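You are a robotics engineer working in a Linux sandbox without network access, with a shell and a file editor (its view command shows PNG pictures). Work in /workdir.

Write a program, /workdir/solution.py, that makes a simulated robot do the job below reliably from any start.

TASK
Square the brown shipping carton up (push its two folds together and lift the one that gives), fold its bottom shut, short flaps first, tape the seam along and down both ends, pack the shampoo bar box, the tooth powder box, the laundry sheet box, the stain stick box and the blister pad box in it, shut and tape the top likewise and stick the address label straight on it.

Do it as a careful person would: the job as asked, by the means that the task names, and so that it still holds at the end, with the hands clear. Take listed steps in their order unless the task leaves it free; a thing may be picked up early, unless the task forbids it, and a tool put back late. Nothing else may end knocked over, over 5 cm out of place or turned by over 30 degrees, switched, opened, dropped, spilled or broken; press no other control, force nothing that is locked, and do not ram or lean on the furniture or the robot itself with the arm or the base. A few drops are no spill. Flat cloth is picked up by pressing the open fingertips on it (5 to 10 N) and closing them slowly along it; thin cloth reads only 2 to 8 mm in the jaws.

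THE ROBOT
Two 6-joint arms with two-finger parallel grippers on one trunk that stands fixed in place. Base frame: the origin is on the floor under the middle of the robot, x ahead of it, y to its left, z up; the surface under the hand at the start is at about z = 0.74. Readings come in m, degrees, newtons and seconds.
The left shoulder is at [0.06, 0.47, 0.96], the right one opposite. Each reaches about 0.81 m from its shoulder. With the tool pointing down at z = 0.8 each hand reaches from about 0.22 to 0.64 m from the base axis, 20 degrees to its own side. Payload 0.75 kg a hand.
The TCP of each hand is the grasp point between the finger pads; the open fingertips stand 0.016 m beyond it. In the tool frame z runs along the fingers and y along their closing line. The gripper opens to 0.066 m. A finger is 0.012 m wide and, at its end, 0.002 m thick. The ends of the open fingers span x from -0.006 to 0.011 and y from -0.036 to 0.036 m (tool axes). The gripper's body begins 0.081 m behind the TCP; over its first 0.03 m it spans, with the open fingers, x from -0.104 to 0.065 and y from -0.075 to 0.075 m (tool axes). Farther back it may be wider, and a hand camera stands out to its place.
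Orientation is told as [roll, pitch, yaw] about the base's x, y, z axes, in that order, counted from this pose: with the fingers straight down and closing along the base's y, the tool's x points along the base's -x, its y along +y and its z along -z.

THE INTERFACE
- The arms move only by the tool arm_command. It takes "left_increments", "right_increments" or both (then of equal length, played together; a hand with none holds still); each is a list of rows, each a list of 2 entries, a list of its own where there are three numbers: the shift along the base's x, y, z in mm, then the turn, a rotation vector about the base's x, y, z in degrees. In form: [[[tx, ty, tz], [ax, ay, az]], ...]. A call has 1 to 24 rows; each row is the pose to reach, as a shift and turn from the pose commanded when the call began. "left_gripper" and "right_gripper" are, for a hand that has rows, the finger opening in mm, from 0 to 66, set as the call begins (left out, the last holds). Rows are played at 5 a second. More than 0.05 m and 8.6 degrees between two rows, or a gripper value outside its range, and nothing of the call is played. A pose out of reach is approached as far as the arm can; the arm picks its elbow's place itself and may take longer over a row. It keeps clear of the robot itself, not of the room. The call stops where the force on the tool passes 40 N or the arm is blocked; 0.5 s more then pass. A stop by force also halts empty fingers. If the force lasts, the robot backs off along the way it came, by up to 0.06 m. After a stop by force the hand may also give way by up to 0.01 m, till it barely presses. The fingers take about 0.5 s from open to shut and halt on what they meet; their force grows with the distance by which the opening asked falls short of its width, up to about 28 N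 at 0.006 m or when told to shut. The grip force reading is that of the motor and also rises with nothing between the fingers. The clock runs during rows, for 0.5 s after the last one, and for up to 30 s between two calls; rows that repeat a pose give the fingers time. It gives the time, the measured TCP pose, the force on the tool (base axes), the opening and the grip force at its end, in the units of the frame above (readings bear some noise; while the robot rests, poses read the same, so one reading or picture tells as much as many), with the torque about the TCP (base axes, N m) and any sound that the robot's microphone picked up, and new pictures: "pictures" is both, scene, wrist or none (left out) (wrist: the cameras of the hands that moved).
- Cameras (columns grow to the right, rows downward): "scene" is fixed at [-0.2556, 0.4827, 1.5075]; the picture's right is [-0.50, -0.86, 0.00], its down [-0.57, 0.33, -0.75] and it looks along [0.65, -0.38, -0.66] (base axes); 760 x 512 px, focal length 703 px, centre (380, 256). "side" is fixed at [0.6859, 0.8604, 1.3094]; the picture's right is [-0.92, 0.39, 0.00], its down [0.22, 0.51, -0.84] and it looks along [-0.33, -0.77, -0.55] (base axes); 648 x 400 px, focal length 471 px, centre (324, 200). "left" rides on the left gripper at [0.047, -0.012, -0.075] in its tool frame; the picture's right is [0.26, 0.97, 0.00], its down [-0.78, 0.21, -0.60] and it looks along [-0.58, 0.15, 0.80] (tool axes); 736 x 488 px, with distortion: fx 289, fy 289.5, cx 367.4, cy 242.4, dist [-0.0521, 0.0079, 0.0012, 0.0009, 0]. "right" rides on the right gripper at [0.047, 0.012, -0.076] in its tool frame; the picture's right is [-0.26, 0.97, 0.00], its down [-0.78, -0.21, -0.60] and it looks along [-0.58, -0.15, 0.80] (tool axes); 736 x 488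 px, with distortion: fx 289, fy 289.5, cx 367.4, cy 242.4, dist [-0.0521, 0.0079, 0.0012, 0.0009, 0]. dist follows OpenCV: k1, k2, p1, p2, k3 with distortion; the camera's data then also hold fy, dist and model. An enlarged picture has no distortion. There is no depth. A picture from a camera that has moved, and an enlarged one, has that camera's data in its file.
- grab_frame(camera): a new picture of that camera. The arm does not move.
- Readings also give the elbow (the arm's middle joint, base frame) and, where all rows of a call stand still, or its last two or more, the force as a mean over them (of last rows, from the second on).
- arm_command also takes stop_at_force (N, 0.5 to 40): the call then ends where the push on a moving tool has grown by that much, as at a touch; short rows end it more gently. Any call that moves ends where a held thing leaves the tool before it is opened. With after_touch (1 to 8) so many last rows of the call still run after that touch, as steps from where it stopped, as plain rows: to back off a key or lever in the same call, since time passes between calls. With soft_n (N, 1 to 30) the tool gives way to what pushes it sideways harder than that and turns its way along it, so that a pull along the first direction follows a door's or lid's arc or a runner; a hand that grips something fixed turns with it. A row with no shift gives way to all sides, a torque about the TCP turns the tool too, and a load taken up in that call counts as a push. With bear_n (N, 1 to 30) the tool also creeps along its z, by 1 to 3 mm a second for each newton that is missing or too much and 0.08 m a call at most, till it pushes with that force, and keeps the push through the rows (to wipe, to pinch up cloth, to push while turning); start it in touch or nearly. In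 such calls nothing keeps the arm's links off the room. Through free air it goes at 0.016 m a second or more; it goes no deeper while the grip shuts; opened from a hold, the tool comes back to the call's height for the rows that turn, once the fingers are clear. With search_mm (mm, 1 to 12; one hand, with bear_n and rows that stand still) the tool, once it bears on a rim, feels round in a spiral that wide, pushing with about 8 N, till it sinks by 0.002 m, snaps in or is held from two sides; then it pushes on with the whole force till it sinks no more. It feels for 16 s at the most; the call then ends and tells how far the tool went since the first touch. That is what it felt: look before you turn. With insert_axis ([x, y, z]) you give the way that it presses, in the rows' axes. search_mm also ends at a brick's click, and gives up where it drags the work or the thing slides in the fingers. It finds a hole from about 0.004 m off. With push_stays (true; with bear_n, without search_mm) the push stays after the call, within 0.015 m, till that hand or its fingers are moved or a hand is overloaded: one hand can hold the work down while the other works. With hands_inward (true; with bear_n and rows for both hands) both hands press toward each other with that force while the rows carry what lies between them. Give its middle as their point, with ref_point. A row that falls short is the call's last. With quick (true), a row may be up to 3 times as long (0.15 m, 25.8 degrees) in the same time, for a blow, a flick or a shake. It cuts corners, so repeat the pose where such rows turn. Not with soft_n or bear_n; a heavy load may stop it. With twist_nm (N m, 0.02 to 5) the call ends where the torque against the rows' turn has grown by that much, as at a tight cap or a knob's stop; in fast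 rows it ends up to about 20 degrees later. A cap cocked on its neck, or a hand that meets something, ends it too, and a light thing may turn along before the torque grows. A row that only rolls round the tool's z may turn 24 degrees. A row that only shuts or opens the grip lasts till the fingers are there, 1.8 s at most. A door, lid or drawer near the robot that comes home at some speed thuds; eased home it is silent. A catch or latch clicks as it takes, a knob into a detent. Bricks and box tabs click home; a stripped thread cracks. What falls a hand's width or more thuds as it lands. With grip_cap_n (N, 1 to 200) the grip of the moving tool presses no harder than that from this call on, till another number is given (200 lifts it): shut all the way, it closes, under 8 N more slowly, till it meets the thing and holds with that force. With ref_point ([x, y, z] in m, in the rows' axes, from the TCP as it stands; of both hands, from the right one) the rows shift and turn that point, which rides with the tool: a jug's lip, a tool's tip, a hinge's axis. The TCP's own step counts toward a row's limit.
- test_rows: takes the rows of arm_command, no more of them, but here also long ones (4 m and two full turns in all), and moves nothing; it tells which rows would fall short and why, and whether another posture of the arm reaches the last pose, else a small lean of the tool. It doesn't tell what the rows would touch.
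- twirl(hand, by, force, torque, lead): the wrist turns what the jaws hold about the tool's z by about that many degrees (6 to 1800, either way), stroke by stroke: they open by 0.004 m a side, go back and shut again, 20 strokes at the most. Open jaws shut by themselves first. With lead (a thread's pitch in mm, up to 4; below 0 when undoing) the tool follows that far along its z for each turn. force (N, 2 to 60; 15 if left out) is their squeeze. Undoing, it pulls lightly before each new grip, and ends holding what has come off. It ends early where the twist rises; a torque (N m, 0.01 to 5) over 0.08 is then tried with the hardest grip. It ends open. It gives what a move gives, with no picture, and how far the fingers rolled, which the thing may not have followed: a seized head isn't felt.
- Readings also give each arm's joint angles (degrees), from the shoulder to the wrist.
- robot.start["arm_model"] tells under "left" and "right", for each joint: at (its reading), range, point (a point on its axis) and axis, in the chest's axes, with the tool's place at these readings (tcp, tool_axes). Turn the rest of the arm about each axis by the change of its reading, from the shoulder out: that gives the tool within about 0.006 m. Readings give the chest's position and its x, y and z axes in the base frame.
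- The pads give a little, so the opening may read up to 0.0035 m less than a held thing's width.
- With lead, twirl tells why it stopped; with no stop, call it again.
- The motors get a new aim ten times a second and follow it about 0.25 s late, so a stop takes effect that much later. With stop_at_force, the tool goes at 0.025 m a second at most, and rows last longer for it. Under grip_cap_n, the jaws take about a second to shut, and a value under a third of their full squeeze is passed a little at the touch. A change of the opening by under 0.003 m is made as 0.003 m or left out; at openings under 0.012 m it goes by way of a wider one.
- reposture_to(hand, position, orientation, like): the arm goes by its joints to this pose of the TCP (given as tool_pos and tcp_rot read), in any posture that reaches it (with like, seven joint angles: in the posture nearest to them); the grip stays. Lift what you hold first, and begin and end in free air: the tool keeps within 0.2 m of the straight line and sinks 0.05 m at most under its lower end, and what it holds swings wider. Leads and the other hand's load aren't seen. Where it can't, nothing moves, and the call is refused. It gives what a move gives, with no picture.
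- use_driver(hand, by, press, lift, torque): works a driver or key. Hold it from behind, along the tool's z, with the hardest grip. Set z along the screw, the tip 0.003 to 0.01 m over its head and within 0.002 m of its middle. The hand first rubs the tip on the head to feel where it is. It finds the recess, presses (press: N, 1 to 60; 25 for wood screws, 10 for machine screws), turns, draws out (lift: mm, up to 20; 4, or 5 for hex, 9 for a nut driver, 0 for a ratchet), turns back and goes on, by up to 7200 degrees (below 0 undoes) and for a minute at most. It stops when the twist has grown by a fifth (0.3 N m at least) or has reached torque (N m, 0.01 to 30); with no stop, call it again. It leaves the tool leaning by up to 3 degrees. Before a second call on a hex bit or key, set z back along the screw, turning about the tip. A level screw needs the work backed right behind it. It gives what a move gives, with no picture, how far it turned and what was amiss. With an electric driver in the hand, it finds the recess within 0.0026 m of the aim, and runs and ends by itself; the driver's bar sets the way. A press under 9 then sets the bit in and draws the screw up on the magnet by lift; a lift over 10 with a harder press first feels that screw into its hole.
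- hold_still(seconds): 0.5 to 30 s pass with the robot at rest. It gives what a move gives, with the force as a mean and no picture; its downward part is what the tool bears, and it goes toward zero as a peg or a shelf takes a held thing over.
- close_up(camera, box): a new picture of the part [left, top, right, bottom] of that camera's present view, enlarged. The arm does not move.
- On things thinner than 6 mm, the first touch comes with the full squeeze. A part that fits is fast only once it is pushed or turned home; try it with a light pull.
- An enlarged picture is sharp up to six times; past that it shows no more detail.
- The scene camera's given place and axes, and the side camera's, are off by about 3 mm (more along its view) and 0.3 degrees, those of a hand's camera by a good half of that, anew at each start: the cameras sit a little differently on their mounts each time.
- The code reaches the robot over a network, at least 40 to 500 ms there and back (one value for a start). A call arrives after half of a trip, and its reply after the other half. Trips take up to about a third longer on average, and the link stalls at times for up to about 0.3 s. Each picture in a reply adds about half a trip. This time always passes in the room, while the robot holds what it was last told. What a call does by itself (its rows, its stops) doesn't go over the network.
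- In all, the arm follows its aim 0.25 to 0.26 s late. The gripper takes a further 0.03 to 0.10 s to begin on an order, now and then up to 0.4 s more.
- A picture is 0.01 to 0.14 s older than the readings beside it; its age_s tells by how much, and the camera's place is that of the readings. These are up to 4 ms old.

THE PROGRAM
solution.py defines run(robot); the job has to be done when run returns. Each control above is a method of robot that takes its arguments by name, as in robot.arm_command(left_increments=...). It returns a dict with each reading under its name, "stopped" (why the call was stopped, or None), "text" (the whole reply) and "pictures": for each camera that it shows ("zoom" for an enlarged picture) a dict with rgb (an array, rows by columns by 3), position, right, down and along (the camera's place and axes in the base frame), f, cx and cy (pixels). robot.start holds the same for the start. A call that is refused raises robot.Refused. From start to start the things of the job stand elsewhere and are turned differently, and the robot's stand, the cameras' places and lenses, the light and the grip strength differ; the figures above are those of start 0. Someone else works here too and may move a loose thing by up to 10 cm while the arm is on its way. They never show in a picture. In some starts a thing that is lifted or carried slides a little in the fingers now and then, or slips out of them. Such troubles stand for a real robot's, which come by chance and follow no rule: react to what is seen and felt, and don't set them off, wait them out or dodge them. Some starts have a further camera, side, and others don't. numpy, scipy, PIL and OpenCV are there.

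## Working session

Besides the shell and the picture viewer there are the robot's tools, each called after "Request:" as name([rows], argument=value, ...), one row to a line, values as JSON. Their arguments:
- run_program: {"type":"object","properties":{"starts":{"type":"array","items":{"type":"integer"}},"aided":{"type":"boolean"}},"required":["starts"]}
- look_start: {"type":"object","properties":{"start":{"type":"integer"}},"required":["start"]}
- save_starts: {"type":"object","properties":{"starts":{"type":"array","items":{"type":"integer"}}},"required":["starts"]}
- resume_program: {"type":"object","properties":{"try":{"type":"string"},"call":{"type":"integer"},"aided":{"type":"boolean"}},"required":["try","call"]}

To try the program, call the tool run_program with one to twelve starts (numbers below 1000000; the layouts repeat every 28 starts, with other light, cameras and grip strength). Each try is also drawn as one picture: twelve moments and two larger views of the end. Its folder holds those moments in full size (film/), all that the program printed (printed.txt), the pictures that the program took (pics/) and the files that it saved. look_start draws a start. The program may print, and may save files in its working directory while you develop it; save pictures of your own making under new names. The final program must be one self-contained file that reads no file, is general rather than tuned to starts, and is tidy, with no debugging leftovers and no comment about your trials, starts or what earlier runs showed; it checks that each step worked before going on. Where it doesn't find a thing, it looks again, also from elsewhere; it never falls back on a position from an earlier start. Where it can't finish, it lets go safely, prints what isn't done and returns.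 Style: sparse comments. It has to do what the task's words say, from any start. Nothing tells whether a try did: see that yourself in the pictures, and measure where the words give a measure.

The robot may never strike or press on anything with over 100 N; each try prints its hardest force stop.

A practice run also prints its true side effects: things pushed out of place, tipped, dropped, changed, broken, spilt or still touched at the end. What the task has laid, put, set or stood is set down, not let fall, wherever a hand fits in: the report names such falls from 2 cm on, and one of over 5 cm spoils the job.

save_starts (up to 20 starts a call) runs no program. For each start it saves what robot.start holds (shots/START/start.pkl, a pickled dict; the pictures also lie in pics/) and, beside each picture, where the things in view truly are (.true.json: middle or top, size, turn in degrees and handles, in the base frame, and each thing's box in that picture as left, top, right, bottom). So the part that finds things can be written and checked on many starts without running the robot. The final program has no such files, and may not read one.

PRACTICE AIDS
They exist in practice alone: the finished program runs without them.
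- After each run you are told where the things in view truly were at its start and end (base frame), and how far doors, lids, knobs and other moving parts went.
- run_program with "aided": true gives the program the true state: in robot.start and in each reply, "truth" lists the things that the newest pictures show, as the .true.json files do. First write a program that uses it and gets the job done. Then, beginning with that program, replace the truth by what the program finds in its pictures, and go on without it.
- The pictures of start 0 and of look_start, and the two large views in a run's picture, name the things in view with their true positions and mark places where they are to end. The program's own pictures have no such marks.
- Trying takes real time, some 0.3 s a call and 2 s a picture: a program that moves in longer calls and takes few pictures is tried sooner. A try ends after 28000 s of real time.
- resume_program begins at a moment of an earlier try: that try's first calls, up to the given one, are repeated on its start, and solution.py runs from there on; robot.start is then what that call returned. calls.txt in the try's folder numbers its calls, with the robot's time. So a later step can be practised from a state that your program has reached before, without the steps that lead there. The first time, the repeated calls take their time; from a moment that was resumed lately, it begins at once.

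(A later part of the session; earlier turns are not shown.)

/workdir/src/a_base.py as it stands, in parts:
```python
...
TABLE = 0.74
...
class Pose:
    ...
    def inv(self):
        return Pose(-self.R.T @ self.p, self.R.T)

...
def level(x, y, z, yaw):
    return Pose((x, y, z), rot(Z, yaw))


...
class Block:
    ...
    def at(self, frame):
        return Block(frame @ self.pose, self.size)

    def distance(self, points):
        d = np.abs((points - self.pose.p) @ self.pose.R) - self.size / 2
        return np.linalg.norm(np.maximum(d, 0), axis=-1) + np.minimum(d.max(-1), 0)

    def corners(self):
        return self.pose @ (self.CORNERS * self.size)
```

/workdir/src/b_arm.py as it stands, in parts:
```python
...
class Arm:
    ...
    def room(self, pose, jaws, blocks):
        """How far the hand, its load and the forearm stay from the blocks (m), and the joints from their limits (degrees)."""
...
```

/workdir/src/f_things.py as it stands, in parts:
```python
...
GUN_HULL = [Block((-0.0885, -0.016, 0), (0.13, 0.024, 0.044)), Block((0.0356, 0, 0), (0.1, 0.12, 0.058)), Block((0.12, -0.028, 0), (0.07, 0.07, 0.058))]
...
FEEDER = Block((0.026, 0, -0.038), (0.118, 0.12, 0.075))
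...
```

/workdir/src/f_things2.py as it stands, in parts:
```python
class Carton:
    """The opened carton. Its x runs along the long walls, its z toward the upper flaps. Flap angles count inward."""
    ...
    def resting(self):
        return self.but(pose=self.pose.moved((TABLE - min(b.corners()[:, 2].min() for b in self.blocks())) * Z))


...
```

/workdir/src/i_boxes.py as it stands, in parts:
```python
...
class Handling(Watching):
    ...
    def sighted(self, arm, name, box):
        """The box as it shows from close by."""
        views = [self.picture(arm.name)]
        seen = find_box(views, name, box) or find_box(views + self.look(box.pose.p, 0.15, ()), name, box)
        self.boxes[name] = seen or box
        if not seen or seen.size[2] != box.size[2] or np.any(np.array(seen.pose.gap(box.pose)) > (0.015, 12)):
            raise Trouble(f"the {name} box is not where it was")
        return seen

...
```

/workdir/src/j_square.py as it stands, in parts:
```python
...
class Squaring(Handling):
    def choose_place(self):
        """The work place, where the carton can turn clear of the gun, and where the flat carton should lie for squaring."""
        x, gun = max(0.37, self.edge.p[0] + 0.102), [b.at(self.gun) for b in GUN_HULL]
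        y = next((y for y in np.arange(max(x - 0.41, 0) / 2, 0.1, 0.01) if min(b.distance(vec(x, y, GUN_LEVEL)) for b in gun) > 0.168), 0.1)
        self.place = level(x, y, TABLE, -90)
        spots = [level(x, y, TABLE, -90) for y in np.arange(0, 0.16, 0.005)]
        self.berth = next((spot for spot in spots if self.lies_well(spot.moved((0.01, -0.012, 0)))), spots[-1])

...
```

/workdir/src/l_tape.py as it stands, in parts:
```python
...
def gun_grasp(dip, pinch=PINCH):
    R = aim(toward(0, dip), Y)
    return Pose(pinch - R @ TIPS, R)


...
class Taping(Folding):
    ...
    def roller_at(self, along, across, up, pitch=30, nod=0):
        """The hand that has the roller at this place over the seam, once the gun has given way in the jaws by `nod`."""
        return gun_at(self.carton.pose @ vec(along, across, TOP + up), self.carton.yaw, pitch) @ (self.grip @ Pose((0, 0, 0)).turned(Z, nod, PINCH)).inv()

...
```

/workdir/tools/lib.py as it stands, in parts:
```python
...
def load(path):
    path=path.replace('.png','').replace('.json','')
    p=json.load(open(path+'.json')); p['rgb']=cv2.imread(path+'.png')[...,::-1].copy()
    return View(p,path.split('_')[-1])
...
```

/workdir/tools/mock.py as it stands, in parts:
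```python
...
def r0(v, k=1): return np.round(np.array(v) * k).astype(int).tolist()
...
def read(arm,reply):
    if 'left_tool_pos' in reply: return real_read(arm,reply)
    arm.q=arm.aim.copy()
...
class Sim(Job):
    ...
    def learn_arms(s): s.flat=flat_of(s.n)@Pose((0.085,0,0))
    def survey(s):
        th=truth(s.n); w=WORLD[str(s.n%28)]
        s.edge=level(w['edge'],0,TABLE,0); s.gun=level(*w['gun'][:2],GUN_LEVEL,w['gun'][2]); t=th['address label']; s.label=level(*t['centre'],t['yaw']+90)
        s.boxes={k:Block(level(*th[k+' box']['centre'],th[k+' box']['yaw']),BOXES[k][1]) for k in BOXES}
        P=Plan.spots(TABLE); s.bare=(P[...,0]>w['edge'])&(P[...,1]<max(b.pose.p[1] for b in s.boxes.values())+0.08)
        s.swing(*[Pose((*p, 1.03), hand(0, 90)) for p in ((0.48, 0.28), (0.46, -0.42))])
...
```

```bash
cd /workdir && cat tools/mock.py | head -70; cat tools/lib.py | head -30; cat src/k_fold.py src/m_turn.py
```

```text
"""Kinematic dry run of src/: python3 tools/mock.py START..."""
exec(open('/workdir/tools/lib.py').read())
VERB=os.environ.get('V')
def r0(v, k=1): return np.round(np.array(v) * k).astype(int).tolist()
def caller():
    f = sys._getframe(2); sw=False
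    while f.f_code.co_name in ('move', 'both', 'swing', 'settle', 'feel', 'unwind', 'carry_gun', '<lambda>', '<listcomp>','watch','command'):
        sw|=f.f_code.co_name=='swing'; f = f.f_back
    return '%s:%d' % (f.f_code.co_name, f.f_lineno - f.f_code.co_firstlineno),sw
class Robot:
    class Refused(Exception): pass
    def __init__(s,n): s.start=start(n); s.t=0; s.n=0
    def arm_command(s,**a):
        s.n+=1; s.t+=0.2*len(a.get('left_increments') or a['right_increments'])+0.7
        return dict(text='',heard='rip')
WORLD=json.load(open('/workdir/tools/world.json'))
real_command,real_read=Arm.command,Arm.read
def read(arm,reply):
    if 'left_tool_pos' in reply: return real_read(arm,reply)
    arm.q=arm.aim.copy()
Arm.read=read
def command(arm,pose):
    before=arm.aim.copy(); out=real_command(arm,pose); job.check(arm,pose,before); return out
Arm.command=command
class Blank:
    def __init__(s): s.hidden=[]
    def kinds_at(s,p): return np.full(len(p),-1)
class Sim(Job):
    def still_there(s,*a): pass
    def is_labelled(s): return s.label_turn is not None
    def stow(s,*a): s.stowing=s.left.cargo; super().stow(*a)
    def is_packed(s,name): super().is_packed(name); return True
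    def __init__(s,n):
        super().__init__(Robot(n)); s.n=n; s.said={}; s.low={}; s.stowing=None
    def note(s,tag,what,value,text=''):
        k=(tag,what)
        if k not in s.said or value<s.said[k][0]: s.said[k]=(value,text)
    def check(s,arm,pose,before):
        tag,sw=caller(); tag+=arm.name[0]; carry=sys._getframe(4).f_code.co_name=='carry_gun' or sys._getframe(5).f_code.co_name=='carry_gun'; sw|=carry; tag+='c'*carry
        q,m=arm.chain.solve(pose,arm.aim)
        if m<2: s.note(tag,'limit',m,r0(q))
        if q[4]<6: s.note(tag,'straight',q[4],r0(q))
        if np.abs(arm.aim-before).max()>30: s.note(tag,'jump',-np.abs(arm.aim-before).max(),r0(before)+r0(arm.aim))
        pts=lambda a,p,q: np.vstack([np.linspace(*a.chain.links(q)[0][[4,2]],6),p@np.vstack([BODY,fingers(a.width),*[b.corners() for b in a.held]])])
        P=pts(arm,pose,q); R=np.r_[[0.035]*6,np.zeros(len(P)-6)]
        if arm.cargo=='gun' and not tag.startswith('take') and not (tag.startswith('put') and not carry):
            G=np.vstack([b.at(pose@s.grip).corners() for b in GUN_HULL]); P=np.vstack([P,G]); R=np.r_[R,np.zeros(len(G))]
        things={'platform':[PLATFORM],**{k[:2]:[b] for k,b in s.boxes.items() if k not in (s.left.cargo,s.right.cargo,s.stowing)}}
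        if s.gun and s.right.cargo!='gun' and not tag.startswith(('take_gun','put_gun')): things['gun']=[b.at(s.gun) for b in GUN_HULL]
        if s.label and not tag.startswith('take_label'): things['feeder']=[FEEDER.at(s.label)]
        if s.carton and (sw or tag.startswith(('pick','put_','take'))): things['carton']=s.carton.blocks()
        for k,bs in things.items():
            if tag.startswith(('pick','pull_in','put_down','set_down')) and len(k)==2 and not sw: continue
            d=min((b.distance(P)-R).min() for b in bs)
            if d<0.004: s.note(tag,k,d*1000)
        if P[6:6+len(BODY),2].min()<TABLE+0.004: s.note(tag,'table',1000*(P[6:6+len(BODY),2].min()-TABLE))
        o=s.left if arm is s.right else s.right; Q=pts(o,o.goal,o.aim)
        d=(np.linalg.norm(P[:,None]-Q,axis=2)-R[:,None]-np.r_[[0.035]*6,np.zeros(len(Q)-6)]).min()
        if d<0.025: s.note(tag,'arms',d*1000)
        if s.carton and not tag.startswith(('pick','put_','take','set_down','pull_in')):
            for p in P[P[:,2]<TABLE+0.09]:
                k=tuple(r0((p-s.place.p)[:2]/0.03)); s.low[k]=min(s.low.get(k,9),p[2]-TABLE)
    def move(s,left=None,right=None,**k):
        ok=super().move(left,right,**k); tag=caller()[0]
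        for h,w in (k.get('grip') or {}).items():
            s.arms[h].width=w/1000
            if w==0 and tag.startswith('pick'): s.arms[h].width=sys._getframe(1).f_locals['box'].size[1]
            if w==0 and tag.startswith('take_gun'): s.arms[h].width=0.02
        return ok
    def feel(s,*arms,first=0.006,**k): s.move(**{a.name:a.goal.moved(-first*Z) for a in arms}); return True
import sys,pickle,json,glob,os,time,numpy as np
for f in sorted(glob.glob('/workdir/src/*.py')):
    if os.path.basename(f)[0]<=os.environ.get('UPTO','z'): exec(compile(open(f).read(),f,'exec'))
np.set_printoptions(precision=2,suppress=True,linewidth=220)
PAL=np.array([(170,200,210),(255,255,255),(40,90,150),(0,140,255),(0,0,255),(0,255,255),(0,200,0),(200,200,0),(255,0,0),(255,0,255),(30,30,30),(90,90,90)],np.uint8)
def load(path):
    path=path.replace('.png','').replace('.json','')
    p=json.load(open(path+'.json')); p['rgb']=cv2.imread(path+'.png')[...,::-1].copy()
    return View(p,path.split('_')[-1])
def draw(v,blocks,img=None,col=(0,0,255),scale=1):
    if img is None: img=cv2.resize(v.rgb[...,::-1],None,fx=scale,fy=scale,interpolation=cv2.INTER_CUBIC)
    for b in blocks:
        c=b.corners()
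        if v.depth(c).min()<0.01: continue
        px=np.round(((v.project(c)+0.5)*scale-0.5)*16).astype(np.int32)
        for a in range(8):
            for bit in(1,2,4):
                if not a&bit: cv2.line(img,tuple(px[a].tolist()),tuple(px[a+bit].tolist()),col,1,cv2.LINE_AA,4)
    return img
def tile(imgs,cols,path='/workdir/view/m.png',scale=1):
    if scale!=1: imgs=[cv2.resize(i,None,fx=scale,fy=scale,interpolation=cv2.INTER_AREA) for i in imgs]
    h=max(i.shape[0] for i in imgs); w=max(i.shape[1] for i in imgs); rows=-(-len(imgs)//cols)
    out=np.zeros((rows*h,cols*w,3),np.uint8)
    for k,i in enumerate(imgs): out[k//cols*h:k//cols*h+i.shape[0],k%cols*w:k%cols*w+i.shape[1]]=i
    cv2.imwrite(path,out)
IDS=sorted(int(x) for x in os.listdir('/workdir/shots'))
def truth(n):
    th={}
    for m in IDS:
        if m%28==n%28:
def on_short_flaps(carton, angle, out=0.0, up=0.0):
    """Each hand's lower pad against a short flap."""
    return [tip_at(carton.flap(k, angle) @ vec(0, CARD + out, 0.062) + up * Z, hand(heading(-carton.hinge(k).R[:, 1]), 62, 90), y=-0.016)
            for k in (LEFT, RIGHT)]


def across_corners(carton, roll, jaws, up=(0, 0), along=0.085):
    """Each hand's jaws round one end of a long flap, the lower finger lying on the short flap."""
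    return [carton.hinge(k) @ tip_at(vec(-along, -0.05, h - 0.004), hand(0, 30, roll + flip), y=side * jaws / 2)
            for k, flip, side, h in zip((BACK, FRONT), (180, 0), (1, -1), np.zeros(2) + up)]


def on_long_flaps(carton, angle, out=0.0, up=0.0):
    return [tip_at(carton.flap(k, angle) @ vec(-0.012, CARD + out + 0.005 * sincos(angle)[1], 0.066) + up * Z, hand(carton.yaw + turn, 47, 180))
            for k, turn in ((BACK, -8), (FRONT, 168))]


def astride_seam(carton, along, up=0.0):
    return tip_at(carton.pose @ vec(along, 0, TOP + up), hand(carton.yaw, 47, 180), -0.0025)


class Folding(Squaring):
    def fold_short(self):
        tube = self.carton
        at = lambda angle, **where: on_short_flaps(tube.but(corner=np.interp(angle, [15, 60], [tube.corner, 88])), angle, **where)
        self.touch_with((0.0025, 0, 0.016))
        self.swing(*at(0, out=0.016, up=0.06), grip=each(32))
        self.move(*at(0, out=0.016), speed=0.08)
        self.both([at(angle) for angle in (0, 15, 30, 45, 60)], speed=0.04)
        self.both([at(angle) for angle in (80, 100, 112)], speed=0.06, rest=3)
        self.both([at(90), at(60), at(60, up=0.09)], speed=0.1)
        self.see_carton(tube.but(corner=88, upper=SHORT_IN), flaps=(4, 12, 4, 12))
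        if self.carton.upper[[LEFT, RIGHT]].min() < 30:
            raise Trouble("a short flap stands up")

    def break_long(self):
        """Hold the short flaps down and bend the long flaps in over their edges."""
        carton = self.carton
        at = partial(across_corners, carton)
        self.touch_with((0.0025, 0.033, 0.016), (0.0025, -0.033, 0.016))
        self.swing(*at(10, 0.066, 0.1), grip=each(66))
        self.settle(self.left, self.right, within=0.002)
        self.both([at(10, 0.066, 0.04), at(10, 0.066, 0.01)], speed=0.08)
        self.move(*at(22, 0.066, -0.004), push=each(-14 * Z), speed=0.03)
        up = vec(self.left.tip[2], self.right.tip[2]) - carton.pose.p[2] - HALF_SHORT
        for rolls in ((22, 35, 50), (60, 72), (84, 96)):
            self.both([at(roll, 0.066, up) for roll in rolls], turn=25)
        for jaws in (56, 46):
            self.both([at(96, jaws / 1000, up)], grip=each(jaws), rest=4)
        self.both([at(80, 0.066, up + 0.004)], grip=each(66), push=each(0))
        self.both([at(70, 0.066, up + 0.008, 0.1), at(70, 0.066, up + 0.02, 0.14), at(70, 0.066, 0.06, 0.175)], speed=0.08)
        self.see_carton(carton.but(upper=LONG_IN), flaps=(15, 8, 15, 8))
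        if self.carton.upper[[FRONT, BACK]].min() < 20:
            raise Trouble("a long flap is caught behind the short ones")

    def shut_long(self):
        """Push the long flaps down. The left hand stays on the seam."""
        carton = self.carton
        at = partial(on_long_flaps, carton)
        self.touch_with((0.0025, 0, 0.016))
        self.swing(*at(32, out=0.018, up=0.05), grip=each(0))
        self.move(*at(32, out=0.018), speed=0.1)
        self.both([at(angle) for angle in (32, 45, 60, 78, 93)], speed=0.05)
        self.left.point = vec(-0.0025, 0, 0.016)
        self.move([astride_seam(carton, *key) for key in ((-0.04, 0.006), (-0.08, 0.006), (-0.08, 0))], grip={"left": 50}, speed=0.05)
        self.move(push={"left": -20 * Z})
        self.move(right=self.right.goal.moved(0.08 * Z + 0.04 * carton.pose.R[:, 0]))
        if self.left.tip[2] > carton.pose.p[2] + TOP + 0.01:
            raise Trouble("the long flaps don't go down")
        self.carton = carton.but(corner=90, upper=SHUT)
        self.swing(right=self.facing(self.right, carton.pose.p + (-0.06, -0.28, 0.21), carton.pose.p), grip={"right": 66}, rest=1)
        self.glance()

    def hold_seam(self):
        self.left.point = vec(-0.0025, 0, 0.016)
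        self.swing(astride_seam(self.carton, -0.08, 0.05), grip={"left": 56})
        self.move(astride_seam(self.carton, -0.08), speed=0.06)
        self.move(push={"left": -20 * Z})

    def leave_seam(self):
        self.move(push={"left": 0})
        self.move(self.left.goal.moved(0.08 * Z))
def round_corners(pose, corner, dip, out=0.0, up=0.0):
    """Each hand's jaws astride one of two opposite upright edges."""
    way = pose.R @ unit(np.sign(corner))
    return [tip_at(pose @ (side * corner) + side * (out - 0.011) * way + (HALF_LONG - 0.018 + up) * Z,
                   aim(toward(-50 * side, dip), -side * np.cross(Z, way))) for side in (1, -1)]


class Turning(Taping):
    def shove(self, turn=0.0):
        """Bring the carton to the work place, caught by two opposite edges, and turn it half round if `turn` is -180."""
        goal = self.place.yaw + turn
        for _ in range(6):
            start = self.carton.pose
            todo, shift = wrap(goal - start.yaw + 100) - 100, (self.place.p - start.p) * (1, 1, 0)
            if abs(todo) < 7 and norm(shift) < 0.025:
                self.carton = self.carton.but(pose=start.turned(Z, -turn), upper=np.roll(self.carton.upper, 2 * bool(turn)))
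                return
            todo += np.clip(todo / 2, -5, 5)
            corners = grid((-1, 1), (-1, 1), [0]) * (LONG / 2 + CARD, SHORT / 2 + CARD, 0)
            bearings = np.array([heading(start.R @ c) for c in corners])
            turns = np.clip(bearings + todo, 35, 150) - bearings
            k = np.argmin(np.abs(turns - todo) + 1e3 * (np.abs(bearings - 95) > 62) + 0.01 * np.abs(bearings - 90))
            pose = lambda s: start.turned(Z, s * turns[k]).moved(s * shift)
            reached = lambda dip: all(arm.ease(way) > 3 for arm, way in zip(self.arms.values(), zip(*[round_corners(pose(s), corners[k], dip, 0.012, 0.04) for s in (0, 1)])))
            dip = next(filter(reached, (77, 73, 69, 65)), 61)
            at = lambda s, **where: round_corners(pose(s), corners[k], dip, **where)
            self.touch_with((0.0025, 0, 0.016))
            self.swing(*at(0, out=0.012, up=0.05), grip=each(56))
            self.both([at(0, out=0.012), at(0)], speed=0.06)
            self.carton = self.carton.but(pose=pose(0.5))
            self.both([at(s) for s in np.linspace(0, 1, 9)[1:]], speed=0.08)
            self.both([at(1, out=0.012), at(1, out=0.012, up=0.05)], speed=0.1)
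            self.see_carton(self.carton.but(pose=pose(0.95)))
        raise Trouble("the carton can't be turned")

    def roll_over(self, end, result, spot, dip):
        """Squeeze the carton's ends between the fingertips and roll it on by a quarter turn. They grip only when nearly square to the card."""
        carton, start = self.carton, self.carton.pose

        def at(pose, out=0.0, up=0.0):
            return [(pose @ tip_at(vec(side * (LONG / 2 + CARD + out), 0.049, spot), hand(90 + 90 * side, dip, 180))).moved(up * Z) for side in (-1, 1)]

        aloft = lambda s: carton.but(pose=start.blend(end, s)).resting().pose.moved(0.022 * Z)
        squeeze = lambda pose, force: {"left": force * pose.R[:, 0], "right": -force * pose.R[:, 0]}
        self.touch_with((0.0025, 0, 0.016))
        self.swing(*at(start, 0.025, 0.03), grip=each(42))
        self.move(*at(start, 0.015))
        self.settle(self.left, self.right)
        self.move(*at(start), speed=0.03)
        self.move(push=squeeze(start, 8))
        self.carton = result
        self.both([at(aloft(0))], speed=0.04)
        self.both([at(aloft(s)) for s in np.linspace(0, 1, 10)[1:]], speed=0.08, turn=30, push=squeeze(end, 8))
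        self.both([at(end)], speed=0.03)
        self.move(push=each(0))
        self.both([at(end, 0.018), at(end, 0.025, 0.03)], speed=0.08)
        self.see_carton()

    def lay_over(self):
        if self.carton.standing:
            lying = self.carton.but(pose=self.place.moved(-0.03 * X).turned(-Y, 90)).resting()
            self.roll_over(lying.pose, lying, 0.028, 6)

    def set_upright(self):
        if not self.carton.standing:
            self.place = level(max(0.38, self.edge.p[0] + 0.07), max(0.02, self.place.p[1]), TABLE, -90)
            upright = Carton(self.place, lower=SHUT).resting()
            self.roll_over(upright.pose.turned(-Y, 180), upright, -0.058, -11)
```

```bash
cd /workdir && sed -n 30,60p tools/lib.py; sed -n 70,130p tools/mock.py; python - <<'E'
import json
W=json.load(open('/workdir/tools/world.json')); print(list(W.items())[:2] if isinstance(W,dict) else W[:2])
E
```

```text
        if m%28==n%28:
            for f in glob.glob(f'/workdir/shots/{m}/pics/*.true.json'):
                for t in json.load(open(f))['things']: th[t['name'].replace('brown shipping carton','C').strip()]=t
    return th
def start(n): return pickle.load(open(f'/workdir/shots/{n}/start.pkl','rb'))
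def start_views(n,cams=('scene','side')):
    out=[]
    for k in cams:
        v=View(start(n)['pictures'][k],k); v.table=table_colour([v]); v.slack=5 if k in('scene','side') else 20; out.append(v)
    return out
def flat_from(th):
    if 'C' in th: t=th['C']; return Pose([*t['centre'][:2],0.74],rot(Z,t['yaw']))
    t=th['C left wall']; R=rot(Z,heading(t['axis'])+90); return Pose(vec(*t['centre'][:2],0.74)+0.035*R[:,0],R)
def flat_of(n): return flat_from(truth(n))
    def feel(s,*arms,first=0.006,**k): s.move(**{a.name:a.goal.moved(-first*Z) for a in arms}); return True
    def picture(s,name,*a,**k): s.robot.t+=0.5; s.robot.n+=1; return Blank()
    def learn_arms(s): s.flat=flat_of(s.n)@Pose((0.085,0,0))
    def survey(s):
        th=truth(s.n); w=WORLD[str(s.n%28)]
        s.edge=level(w['edge'],0,TABLE,0); s.gun=level(*w['gun'][:2],GUN_LEVEL,w['gun'][2]); t=th['address label']; s.label=level(*t['centre'],t['yaw']+90)
        s.boxes={k:Block(level(*th[k+' box']['centre'],th[k+' box']['yaw']),BOXES[k][1]) for k in BOXES}
        P=Plan.spots(TABLE); s.bare=(P[...,0]>w['edge'])&(P[...,1]<max(b.pose.p[1] for b in s.boxes.values())+0.08)
        s.swing(*[Pose((*p, 1.03), hand(0, 90)) for p in ((0.48, 0.28), (0.46, -0.42))])
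    def pull_in(s,arm,name,far): s.events.append('pull:%s %d'%(name[:2],1000*far)); super().pull_in(arm,name,far)
    def pick(s,arm,name,*a):
        if caller()[0].startswith('put_aside') or sys._getframe(1).f_code.co_name=='put_aside': s.events.append(arm.name[0]+':'+name[:2])
        return super().pick(arm,name,*a)
    def drag(s,f,g): s.events.append('drag%s/%d'%(r0((g.p-f.p)[:2],100),g.yaw-f.yaw)); super().drag(f,g)
    def back_off(s): raise SystemExit
    def attempt(s,step):
        t=s.robot.t
        try: step()
        except Trouble as e: return str(e)
        if VERB: print('  %s %.0fs'%(getattr(step,'func',step).__name__,s.robot.t-t))
share_of=lambda *a: 1
find_flat=lambda v: job.flat
find_carton=lambda v,g,**k: g
find_box=lambda v,name,near=None,mask=1: near
find_held_gun=lambda v,tool: None
find_held_label=lambda v,p: (vec(0,0,0),0)
find_bare=lambda v,c: np.zeros(9,bool)
find_gun=find_label=lambda v,near=None: near
if __name__=='__main__':
  for n in map(int,sys.argv[1:]):
    job=Sim(n); job.events=[]; t0=time.time(); job.work()
    print('==',n,'place',r0(job.place.p[:2],100),'berth',r0(job.berth.p[:2],100),*job.events,'| calls',job.robot.n,'t %.0f'%job.robot.t,'cpu %.0f'%(time.time()-t0))
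    print('   ','; '.join('%s %s %.0f%s'%(*k,v[0],' %s'%v[1] if VERB and v[1] else '') for k,v in job.said.items()),flush=True)
    if os.environ.get('LOW'):
        for i in range(8,-9,-1): print('%3d'%(3*i),' '.join('%2d'%(1000*job.low[i,j]) if (i,j) in job.low else ' .' for j in range(14,-15,-1)))
[('0', {'edge': 0.2220000000000001, 'gun': [0.514, -0.303, -3]}), ('1', {'edge': 0.2300000000000001, 'gun': [0.351, -0.403, 20]})]
```

```bash
cd /workdir && cat > /tmp/t1.py <<'E'
import sys; sys.argv=['x']; __name__='x'
exec(open('/workdir/tools/mock.py').read())
for n in range(28):
    job=Sim(n); job.learn_arms(); job.survey(); job.choose_place(); arm=job.right
    bottom=Carton(job.place,upper=SHUT).resting()
    place=level(max(0.38, job.edge.p[0] + 0.07), max(0.02, job.place.p[1]), TABLE, -90)
    top=Carton(place,upper=SHUT,lower=SHUT).resting(); out=[]
    for C in (bottom,top):
      for hang in (-5,10,28):
        job.carton=C; job.grip=gun_grasp(hang).inv()
        ok=[p for p in range(-8,30,2) if min(arm.room(job.roller_at(0.14+o,0,h,p),0.02,[FEEDER.at(job.label)])[0] for h in (-0.06,) for o in (0,0.025))>0.006]
        m=arm.room(job.roller_at(0.16,0,-0.06,ok[0]),0.02,[])[1] if ok else -1
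        out.append('%3s/%2.0f'%(ok[0] if ok else None,m))
    print(n,'place',r0(place.p[:2],1000),'label',r0(job.label.p[:2],1000),'%.0f'%job.label.yaw,'gun',r0(job.gun.p[:2],1000),'%.0f'%job.gun.yaw,*out, 'gun-feeder %.0f'%(1000*min(FEEDER.at(job.label).distance(b.at(job.gun).corners()).min() for b in GUN_HULL)))
E
python /tmp/t1.py
```

```text
0 place [380, 20] label [521, -453] 12 gun [514, -303] -3  -8/25  -8/19  -8/10   2/24   6/27   8/23 gun-feeder 7
1 place [380, 20] label [599, -459] -31 gun [351, -403] 20  -8/25  -8/19  -8/10   2/25   2/22   2/17 gun-feeder 62
2 place [380, 20] label [475, -442] -24 gun [406, -264] 10  -8/25  -8/19   0/14   6/30   6/27  16/26 gun-feeder 70
3 place [380, 20] label [563, -480] 0 gun [466, -323] 10  -8/25  -8/19  -8/10   2/25   2/22   6/22 gun-feeder 50
4 place [380, 20] label [563, -480] 0 gun [469, -345] 12  -8/25  -8/19  -8/10   2/25   2/22   6/22 gun-feeder 31
5 place [380, 20] label [627, -489] -12 gun [411, -330] 12  -8/25  -8/19  -8/10   2/25   2/22   2/17 gun-feeder 71
6 place [380, 20] label [466, -582] 28 gun [488, -369] -3  -8/25  -4/21  -6/11   2/25   6/27   6/22 gun-feeder 74
7 place [380, 20] label [439, -463] -38 gun [428, -295] 1   0/30   0/23   0/14  14/42  16/39  16/26 gun-feeder 53
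8 place [380, 20] label [471, -408] -19 gun [469, -242] -3  -8/25  -8/19   0/14   6/30   6/27  16/26 gun-feeder 40
9 place [380, 20] label [538, -456] -7 gun [566, -255] 7  -8/24  -8/17  -6/ 9   2/25   6/27   6/22 gun-feeder 81
10 place [380, 40] label [500, -353] -32 gun [491, -158] 17  -8/26  -8/21  -8/13   2/25   6/27  16/28 gun-feeder 66
11 place [380, 20] label [613, -380] 0 gun [517, -241] 10  -8/24  -8/17  -8/ 7   2/24   2/22   2/17 gun-feeder 32
12 place [380, 20] label [613, -430] 0 gun [523, -298] 11  -8/24  -8/17  -8/ 7   2/25   2/22   2/17 gun-feeder 26
13 place [380, 20] label [679, -551] 1 gun [460, -541] 12  -8/25  -8/19  -8/10   2/24   2/22   2/17 gun-feeder 22
14 place [380, 20] label [499, -502] -22 gun [378, -308] 19  -8/25  -8/19  -6/11   6/30   6/27   8/23 gun-feeder 95
15 place [380, 30] label [682, -309] 9 gun [467, -188] 8  -8/26  -8/21  -8/13   2/25   2/22   2/17 gun-feeder 28
16 place [380, 20] label [472, -349] 11 gun [498, -207] 3  -8/25  -8/19  -8/10   2/25   2/22   6/22 gun-feeder 17
17 place [380, 20] label [527, -458] 21 gun [380, -330] 5  -8/25  -8/19  -8/10   2/25   6/27   6/22 gun-feeder 9
18 place [380, 20] label [552, -493] 4 gun [516, -308] 10  -8/25  -8/19  -8/10   2/24   6/27   6/22 gun-feeder 66
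19 place [430, 26] label [536, -395] 13 gun [650, -163] 13  -8/22  -8/17   0/ 9   6/27   6/23   8/18 gun-feeder 103
20 place [380, 20] label [391, -390] -26 gun [543, -231] -6   0/30   0/23   0/14  16/45  16/39  16/26 gun-feeder 79
21 place [380, 30] label [635, -369] 16 gun [524, -174] 8  -8/25  -8/19  -8/10   2/25   2/22   2/17 gun-feeder 74
22 place [380, 20] label [563, -480] 0 gun [467, -349] 11  -8/25  -8/19  -8/10   2/25   2/22   6/22 gun-feeder 25
23 place [380, 20] label [431, -468] 8 gun [440, -284] -3  -8/25   0/23   0/14  16/45  16/39  16/26 gun-feeder 48
24 place [380, 20] label [513, -480] 0 gun [417, -341] 10  -8/25  -8/19  -6/11   4/28   6/27   8/23 gun-feeder 32
25 place [380, 20] label [563, -380] 0 gun [470, -243] 9  -8/25  -8/19  -8/10   2/25   2/22   6/22 gun-feeder 28
26 place [380, 20] label [647, -303] 15 gun [389, -216] 10  -8/26  -8/20  -8/12   2/25   2/22   2/17 gun-feeder 47
27 place [380, 30] label [453, -387] 7 gun [494, -168] 23  -8/26  -8/21   0/16   6/31   6/27  16/27 gun-feeder 91
```

```bash
cd /workdir && cat src/i_boxes.py; for s in 249364 869392; do grep -h "share still\|see find_box\|^!!!!.*box" runs/068_start$s/log.txt | cut -c1-90 | tr '\n' ';' | sed 's/  */ /g; s/see find_box//g; s/share still_there/ST/g; s/box is not where it was//g'| cut -c1-1800; echo; done; grep -h "share still" runs/068_start*/log.txt | awk '{print $3}' | sort -n | tr '\n' ' '
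```

```text
ANY_GRIP = range(0, 51, 10), (0, 0.014, 0.028)
# In the order of packing: the hand's pitches and shifts on the box, the carton's end that it goes to, and its lean there.
STOWAGE = {"shampoo bar": ((23, 18), (0.012, 0.018), 1, 20), "tooth powder": ((31, 26), (0.005, 0.015), 1, -20),
           "blister pad": ((-3, -8, 2), (-0.016, -0.023), -1, 20), "stain stick": ((0, -6, 4), (-0.018, -0.028), -1, -20),
           "laundry sheet": ((14, 8, 20, 28), (0, 0.012, -0.012), 0, 0)}


def box_grip(box, pitch, shift):
    """The hand in the box's frame, leaning toward its x."""
    R, top = hand(0, 90 - pitch), box.size[2] / 2
    return Pose((-shift, 0, max(0.005 - top, top - 0.026) - (fingers(0.066) @ R.T)[:, 2].min()), R)


def jaws_for(box):
    return min(box.size[1] + 0.022, 0.066)


def best_grip(arm, box, blocks, pitches, shifts):
    """The roomiest way to take a box: the box as it will be held, and the hand in its frame."""
    best = -np.inf, None
    for pitch, shift in grid(pitches, shifts):
        grip, worth = box_grip(box, pitch, shift), -0.1 * abs(pitch - pitches[0]) - 100 * abs(shift - shifts[0])
        for held in (box.pose, box.pose.turned(Z, 180)) if worth + 10 > best[0] else ():
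            gap, margin = arm.room(held @ grip, jaws_for(box), blocks)
            score = worth + min(1000 * gap - 2, margin - 3, 10)
            if gap > 0.002 and margin > 3 and score > best[0]:
                best = score, (Block(held, box.size), grip)
    return best[1]


def footprint(box):
    return box.pose @ (grid(np.linspace(-0.5, 0.5, 5), (-0.5, 0, 0.5), [-0.4]) * box.size)


class Handling(Watching):
    """Picks boxes up and puts them aside."""

    def sighted(self, arm, name, box):
        """The box as it shows from close by."""
        views = [self.picture(arm.name)]
        seen = find_box(views, name, box) or find_box(views + self.look(box.pose.p, 0.15, ()), name, box)
        self.boxes[name] = seen or box
        if not seen or seen.size[2] != box.size[2] or np.any(np.array(seen.pose.gap(box.pose)) > (0.015, 12)):
            raise Trouble(f"the {name} box is not where it was")
        return seen

    def still_there(self, arm, name, box):
        views = [self.picture(arm.name)]
        if share_of(views, box, BARE, BROWN) > max(0.45, 3 * share_of(views, box, BOXES[name][0])):
            raise Trouble(f"the {name} box has been moved")

    def pick(self, arm, name, box, grip):
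        """Take a box after a last look at it, and lift it clear of the others."""
        blocks, grasp, jaws = self.obstacles(name), box.pose @ grip, jaws_for(box)
        backs = [grasp.moved(up * Z - back * grasp.R[:, 2]) for back, up in ((0.1, 0.01), (0.07, 0.05), (0.04, 0.08))]
        aloof = next((p for p in backs if np.all(np.array(arm.room(p, jaws, blocks)) > (0.006, 3))), backs[-1])
        arm.point = vec(0, 0, 0)
        self.swing(**{arm.name: aloof}, grip={arm.name: 66})
        self.settle(arm, within=0.0015)
        box = self.sighted(arm, name, box)
        grasp = box.pose @ grip
        self.move(**{arm.name: grasp.moved(0.005 * Z - 0.04 * grasp.R[:, 2])}, grip={arm.name: 1000 * jaws}, rest=1)
        self.settle(arm, within=0.0015)
        self.still_there(arm, name, box)
        self.move(**{arm.name: grasp}, speed=0.06)
        self.move(grip={arm.name: 0}, rest=4, grip_cap_n=9)
        if not -0.008 < arm.width - box.size[1] < 0.005:
            raise Trouble(f"the jaws missed the {name} box")
        arm.load, arm.held, arm.cargo = [(-0.7 * Z, vec(0, 0, 0))], [Block(grip.inv(), box.size)], name
        self.move(**{arm.name: grasp.moved(0.055 * Z)})

    def set_down(self, arm, pose, jaws):
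        self.move(**{arm.name: pose.moved(0.012 * Z)}, speed=0.1)
        self.settle(arm, within=0.002)
        if arm.width < 0.015:
            raise Trouble(f"the {arm.cargo} box slipped out")
        self.move(**{arm.name: pose}, speed=0.04)
        arm.empty()
        self.move(grip={arm.name: 1000 * jaws}, rest=2, grip_cap_n=200)

    def put_down(self, arm, there):
        """Set the box in the hand down on the table."""
        name, goal = arm.cargo, there.pose @ arm.held[0].pose.inv()
        self.swing(**{arm.name: goal.moved(0.055 * Z)})
        self.set_down(arm, goal, jaws_for(there))
        self.boxes[name] = there
        self.move(**{arm.name: [goal.moved(-0.04 * goal.R[:, 2]), goal.moved(0.06 * Z - 0.08 * goal.R[:, 2])]})

    def handy(self, name, box):
        """How the left hand can take a box for packing while the carton stands at the work place."""
        upright = [] if self.carton else [Block((0, 0, 0.095), (0.26, 0.19, 0.19)).at(self.place)]
        return best_grip(self.left, box, self.obstacles(name) + upright, *STOWAGE[name][:2])

    def parking(self, arm, name, box, grip, zones):
        """A free place for a box that is handy for the left hand. The right hand passes it on by way of the flat carton."""
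        blocks, shoulder, spots = self.obstacles(name), self.left.chain.shoulder, []
        relay = arm is self.right and self.flat
        taken = blocks if relay else blocks + [Block(zone.pose, zone.size - 0.01) for zone in zones]
        for spot in self.flat @ grid(np.arange(-0.15, 0.16, 0.03), (-0.06, 0, 0.06), [0.011]) if relay else grid(
                np.arange(self.edge.p[0] + 0.06, 0.67, 0.02), np.arange(-0.1, 0.68, 0.02), [TABLE]):
            for turn in (0, 25, -25, 50, -50, 90, -90):
                there = Block(level(*spot + box.size[2] / 2 * Z, heading(spot - shoulder) + turn), box.size)
                gap = min(b.distance(footprint(there)).min() for b in taken)
                if gap > 0.018 and (relay or Plan.read(self.bare, footprint(Block(there.pose, box.size + 0.03))).mean() > 0.9):
                    spots.append((min(gap, 0.05) - 0.2 * abs(norm((spot - shoulder)[:2]) - 0.42) - 0.0001 * abs(turn), there))
        for _, there in sorted(spots, key=lambda s: -s[0]):
            if np.all(np.array(arm.room(there.pose @ grip, jaws_for(box), blocks)) > (0.008, 10)):
                if self.handy(name, there) if arm is self.left else best_grip(self.left, there, blocks, ANY_GRIP[0], [0]):
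                    return there

    def pull_in(self, arm, name, far):
        """Press the farther finger's pad on a box that lies too far out, and draw it toward the shoulder."""
        box, blocks = self.boxes[name], self.obstacles(name)
        out = heading(box.pose.p - arm.chain.shoulder)
        way, options = toward(out), []
        for dip, side, near in grid((62, 56, 50, 44), (1, -1), (0, 0.005, 0.01)):
            jaws = min((box.size[2] - 0.006) / sincos(dip)[1], 0.066)
            pose = tip_at(box.pose.p + box.size[2] / 2 * Z - near * way, hand(out, dip, 90 * side), y=side * jaws / 2)
            gap, margin = np.min([arm.room(pose.moved(d), jaws, blocks) for d in (-0.005 * Z, -far * way)], 0)
            clear = box.distance(pose @ (fingers(jaws)[:6] * (1, side, 1))).min()
            options.append((min(1000 * gap, margin, 1000 * clear, 4) - 100 * near + 0.01 * dip, pose, jaws, side))
        _, pose, jaws, side = max(options, key=lambda option: option[0])
        arm.point = vec(0.0025, side * jaws / 2, 0.016)
        self.swing(**{arm.name: pose.moved(0.02 * Z - 0.08 * pose.R[:, 2])}, grip={arm.name: 66})
        self.settle(arm, within=0.0015)
        seen = self.sighted(arm, name, box)
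        pose = pose.moved(seen.pose.p - box.pose.p)
        self.move(**{arm.name: pose.moved(0.012 * Z - 0.005 * way)}, grip={arm.name: 1000 * jaws}, speed=0.1)
        self.settle(arm, within=0.0015)
        self.still_there(arm, name, seen)
        self.move(**{arm.name: pose}, push={arm.name: -6 * Z}, speed=0.03)
        self.move(**{arm.name: pose.moved(-far * way)}, speed=0.05, may_stop=True)
        self.move(**{arm.name: arm.goal.moved(0.08 * Z - 0.02 * way)}, push={arm.name: 0})
        self.boxes[name] = Block(box.pose.moved(-far * way), box.size)

    def put_aside(self, names, lanes=()):
        """Move the first of these boxes that can be taken to a better place, or else make one easier to take. Gives whether it did."""
        for arm, name in [(arm, name) for arm in self.arms.values() for name in names]:
            way = best_grip(arm, self.boxes[name], self.obstacles(name), *ANY_GRIP)
            there = way and self.parking(arm, name, *way, [*self.zones, *lanes])
            if there:
                self.pick(arm, name, *way)
                self.put_down(arm, there)
                return True
        for name in names:
            box = self.boxes[name]
            arm = min(self.arms.values(), key=lambda arm: norm(box.pose.p - arm.chain.shoulder))
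            out = (box.pose.p - arm.chain.shoulder) * (1, 1, 0)
            takeable = lambda far: best_grip(arm, Block(box.pose.moved(-far * unit(out)), box.size), [], *ANY_GRIP)
            far = next((far + 0.02 * (far > 0) for far in np.arange(0, 0.15, 0.015) if takeable(far)), 0)
            lane = Block(level(*box.pose.p - (far + 0.02) / 2 * unit(out), heading(out)), (far + 0.08, box.size[0] + 0.02, 0.1))
            others = [other for other in self.boxes if other != name and lane.distance(footprint(self.boxes[other])).min() < 0.03 * (not far)]
            if others and not lanes and self.put_aside(others, [lane]):
                return True
            if self.flat:  # The lower finger goes ahead of the box and must not push the flat carton off the table.
                far = min(far, FLAT.at(self.flat).distance(box.pose.p) + self.flat.p[0] - self.edge.p[0] - 0.115)
            if far > 0.02:
                self.pull_in(arm, name, far)
                return True
        return False

    def find_boxes(self):
        """Look for the boxes that are still on the table. Gives the names of those that don't show."""
        if self.right.goal.p[1] > -0.25:
            self.swing(right=Pose((0.35, -0.35, 1.03), hand(0, 90)))
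        views = self.past_carton(self.look(hands=()))
        for x, y in ((0.33, 0.33), (0.48, 0.24), (0.46, 0.48), (0.42, 0.1)):
            self.swing(Pose((x, y, 1.04), hand(0, 90)), grip={"left": 66}, rest=1)
            views += self.past_carton([self.picture("left")])
            found = {name: find_box(views, name, box) for name, box in self.boxes.items()}
            self.boxes.update({name: box for name, box in found.items() if box})
            if all(found.values()):
                break
        self.flat = self.flat and (find_flat(views) or self.flat)
        return [name for name, box in found.items() if not box]
  [272, 315, 757]/33;  [505, 243, 758]/35;  [578, 375, 755]/159;  [442, 409, 756]/3;  [608, -55, 753]/167;  [505, 242, 758]/34; ST 0.00; ST 0.83;  [273, 314, 757]/34;  [478, 522, 758]/32;  [579, 375, 755]/159;  [442, 410, 756]/3;  [608, -55, 753]/165;  [608, -54, 753]/166; ST 0.00; ST 0.94;  [272, 314, 757]/34;  [479, 522, 758]/31;  [579, 375, 755]/159;  [442, 410, 756]/3;  [571, -85, 753]/167;  [571, -83, 753]/166;!!!! [57] make room: the blister pad ;  [272, 314, 757]/34;  [479, 522, 758]/31;  [578, 375, 755]/159;  [442, 409, 756]/4;  [570, -85, 753]/166;  [570, -83, 753]/166;!!!! [70] make room: the blister pad ;  [272, 314, 757]/34;  [479, 521, 758]/31;  [578, 376, 755]/159;  [442, 409, 756]/3;  [570, -85, 753]/167;  [572, -84, 753]/-14; ST 0.05; ST 0.90;  [272, 314, 757]/34;  [478, 521, 758]/32;  [579, 375, 755]/159;  [442, 410, 756]/3;  [360, 122, 764]/42;  [358, 123, 764]/41; ST 0.00; ST 0.95;  [272, 314, 757]/34;  NONE;  [579, 375, 755]/159;  [442, 409, 756]/3;  [439, 298, 753]/-24;  [272, 314, 757]/34;  [476, 521, 758]/33;  [578, 375, 755]/159;  [442, 409, 756]/3;  [439, 298, 753]/-24;  [273, 315, 757]/34;  [479, 521, 758]/31;  [579, 376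, 755]/159;  [442, 409, 756]/3;  [439, 299, 753]/-24;  [272, 315, 757]/-147; ST 0.00; ST 0.96;  NONE;  [578, 376, 755]/159;  [441, 410, 757]/3;  [439, 298, 753]/-24;  [476, 521, 758]/33;  [578, 375, 755]/159;  [442, 409, 756]/3;  [438, 298, 753]/-24;  [477, 522, 758]/-148; ST 0.00; ST 0.80;  [578, 376, 755]/159;  [442, 410, 757]/3;  [439, 298, 753]/-24;  [438, 299, 753]/-24; ST 0.00; ST 0.95;  [578, 375, 755]/159;  [442, 410, 757]/3;  [441, 409, 756]/3;!!!! [745] pack the stain stick box: the stain stick ;  [579, 375, 755]/159;  [442, 410, 757]/3;  [441, 409, 756]/3;!!!! [762] pack the stain stick box: the stain stick ;  [579, 3

  [377, 398, 757]/-3;  [270, 376, 758]/128;  [396, 506, 755]/143;  [675, 219, 756]/96;  [609, 361, 753]/35;  [378, 398, 757]/-3; ST 0.01; ST 0.94;  [442, 638, 757]/23;  [270, 376, 758]/128;  [396, 506, 755]/143;  [675, 220, 756]/96;  [609, 361, 753]/35;  [675, 216, 756]/97; ST 0.13; ST 0.75;  [442, 638, 757]/24;  [270, 376, 758]/128;  [396, 506, 755]/143;  [629, 239, 756]/95;  [609, 361, 753]/35;  [630, 233, 756]/-85; ST 0.14; ST 0.73;  [442, 638, 757]/24;  [270, 376, 758]/127;  [396, 506, 755]/143;  [482, 399, 756]/40;  [609, 361, 753]/35;  [442, 638, 757]/24;  [270, 376, 758]/128;  [396, 505, 755]/143;  [482, 399, 756]/40;  [609, 360, 753]/35;  [444, 637, 757]/24; ST 0.01; ST 0.95;  [270, 376, 758]/127;  [396, 506, 755]/143;  [482, 399, 756]/40;  [609, 361, 753]/35;  [270, 380, 758]/128; ST 0.00; ST 0.85;  [396, 506, 755]/143;  [482, 399, 756]/40;  [609, 361, 753]/35;  [609, 360, 753]/-145; ST 0.01; ST 0.94;  [396, 506, 755]/143;  [482, 399, 756]/40;  [477, 393, 757]/41;!!!! [491] pack the stain stick box: the stain stick ;  [396, 506, 755]/143;  [483, 399, 756]/40;  [472, 387, 757]/41;!!!! [508] pack the stain stick box: the stain stick ;  [396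, 506, 755]/143;  [482, 399, 756]/40;  [479, 394, 756]/41; ST 0.03; ST 0.75;  [396, 506, 755]/143;  [397, 508, 755]/143; ST 0.00; ST 0.18;

0.00 0.00 0.00 0.00 0.00 0.00 0.00 0.00 0.00 0.00 0.00 0.00 0.00 0.00 0.00 0.00 0.00 0.00 0.00 0.00 0.00 0.00 0.01 0.01 0.01 0.01 0.01 0.01 0.01 0.01 0.02 0.02 0.02 0.02 0.03 0.03 0.03 0.04 0.05 0.06 0.06 0.08 0.08 0.09 0.10 0.11 0.11 0.11 0.13 0.13 0.13 0.14 0.17 0.18 0.18 0.18 0.20 0.21 0.22 0.39 0.41 0.42 0.50 0.53 0.55 0.65 0.71 0.73 0.74 0.75 0.75 0.75 0.75 0.75 0.75 0.76 0.77 0.78 0.78 0.80 0.82 0.83 0.85 0.85 0.85 0.88 0.89 0.90 0.90 0.91 0.92 0.92 0.93 0.93 0.94 0.94 0.94 0.95 0.95 0.95 0.95 0.95 0.95 0.95 0.95 0.96 0.96 0.96 
```

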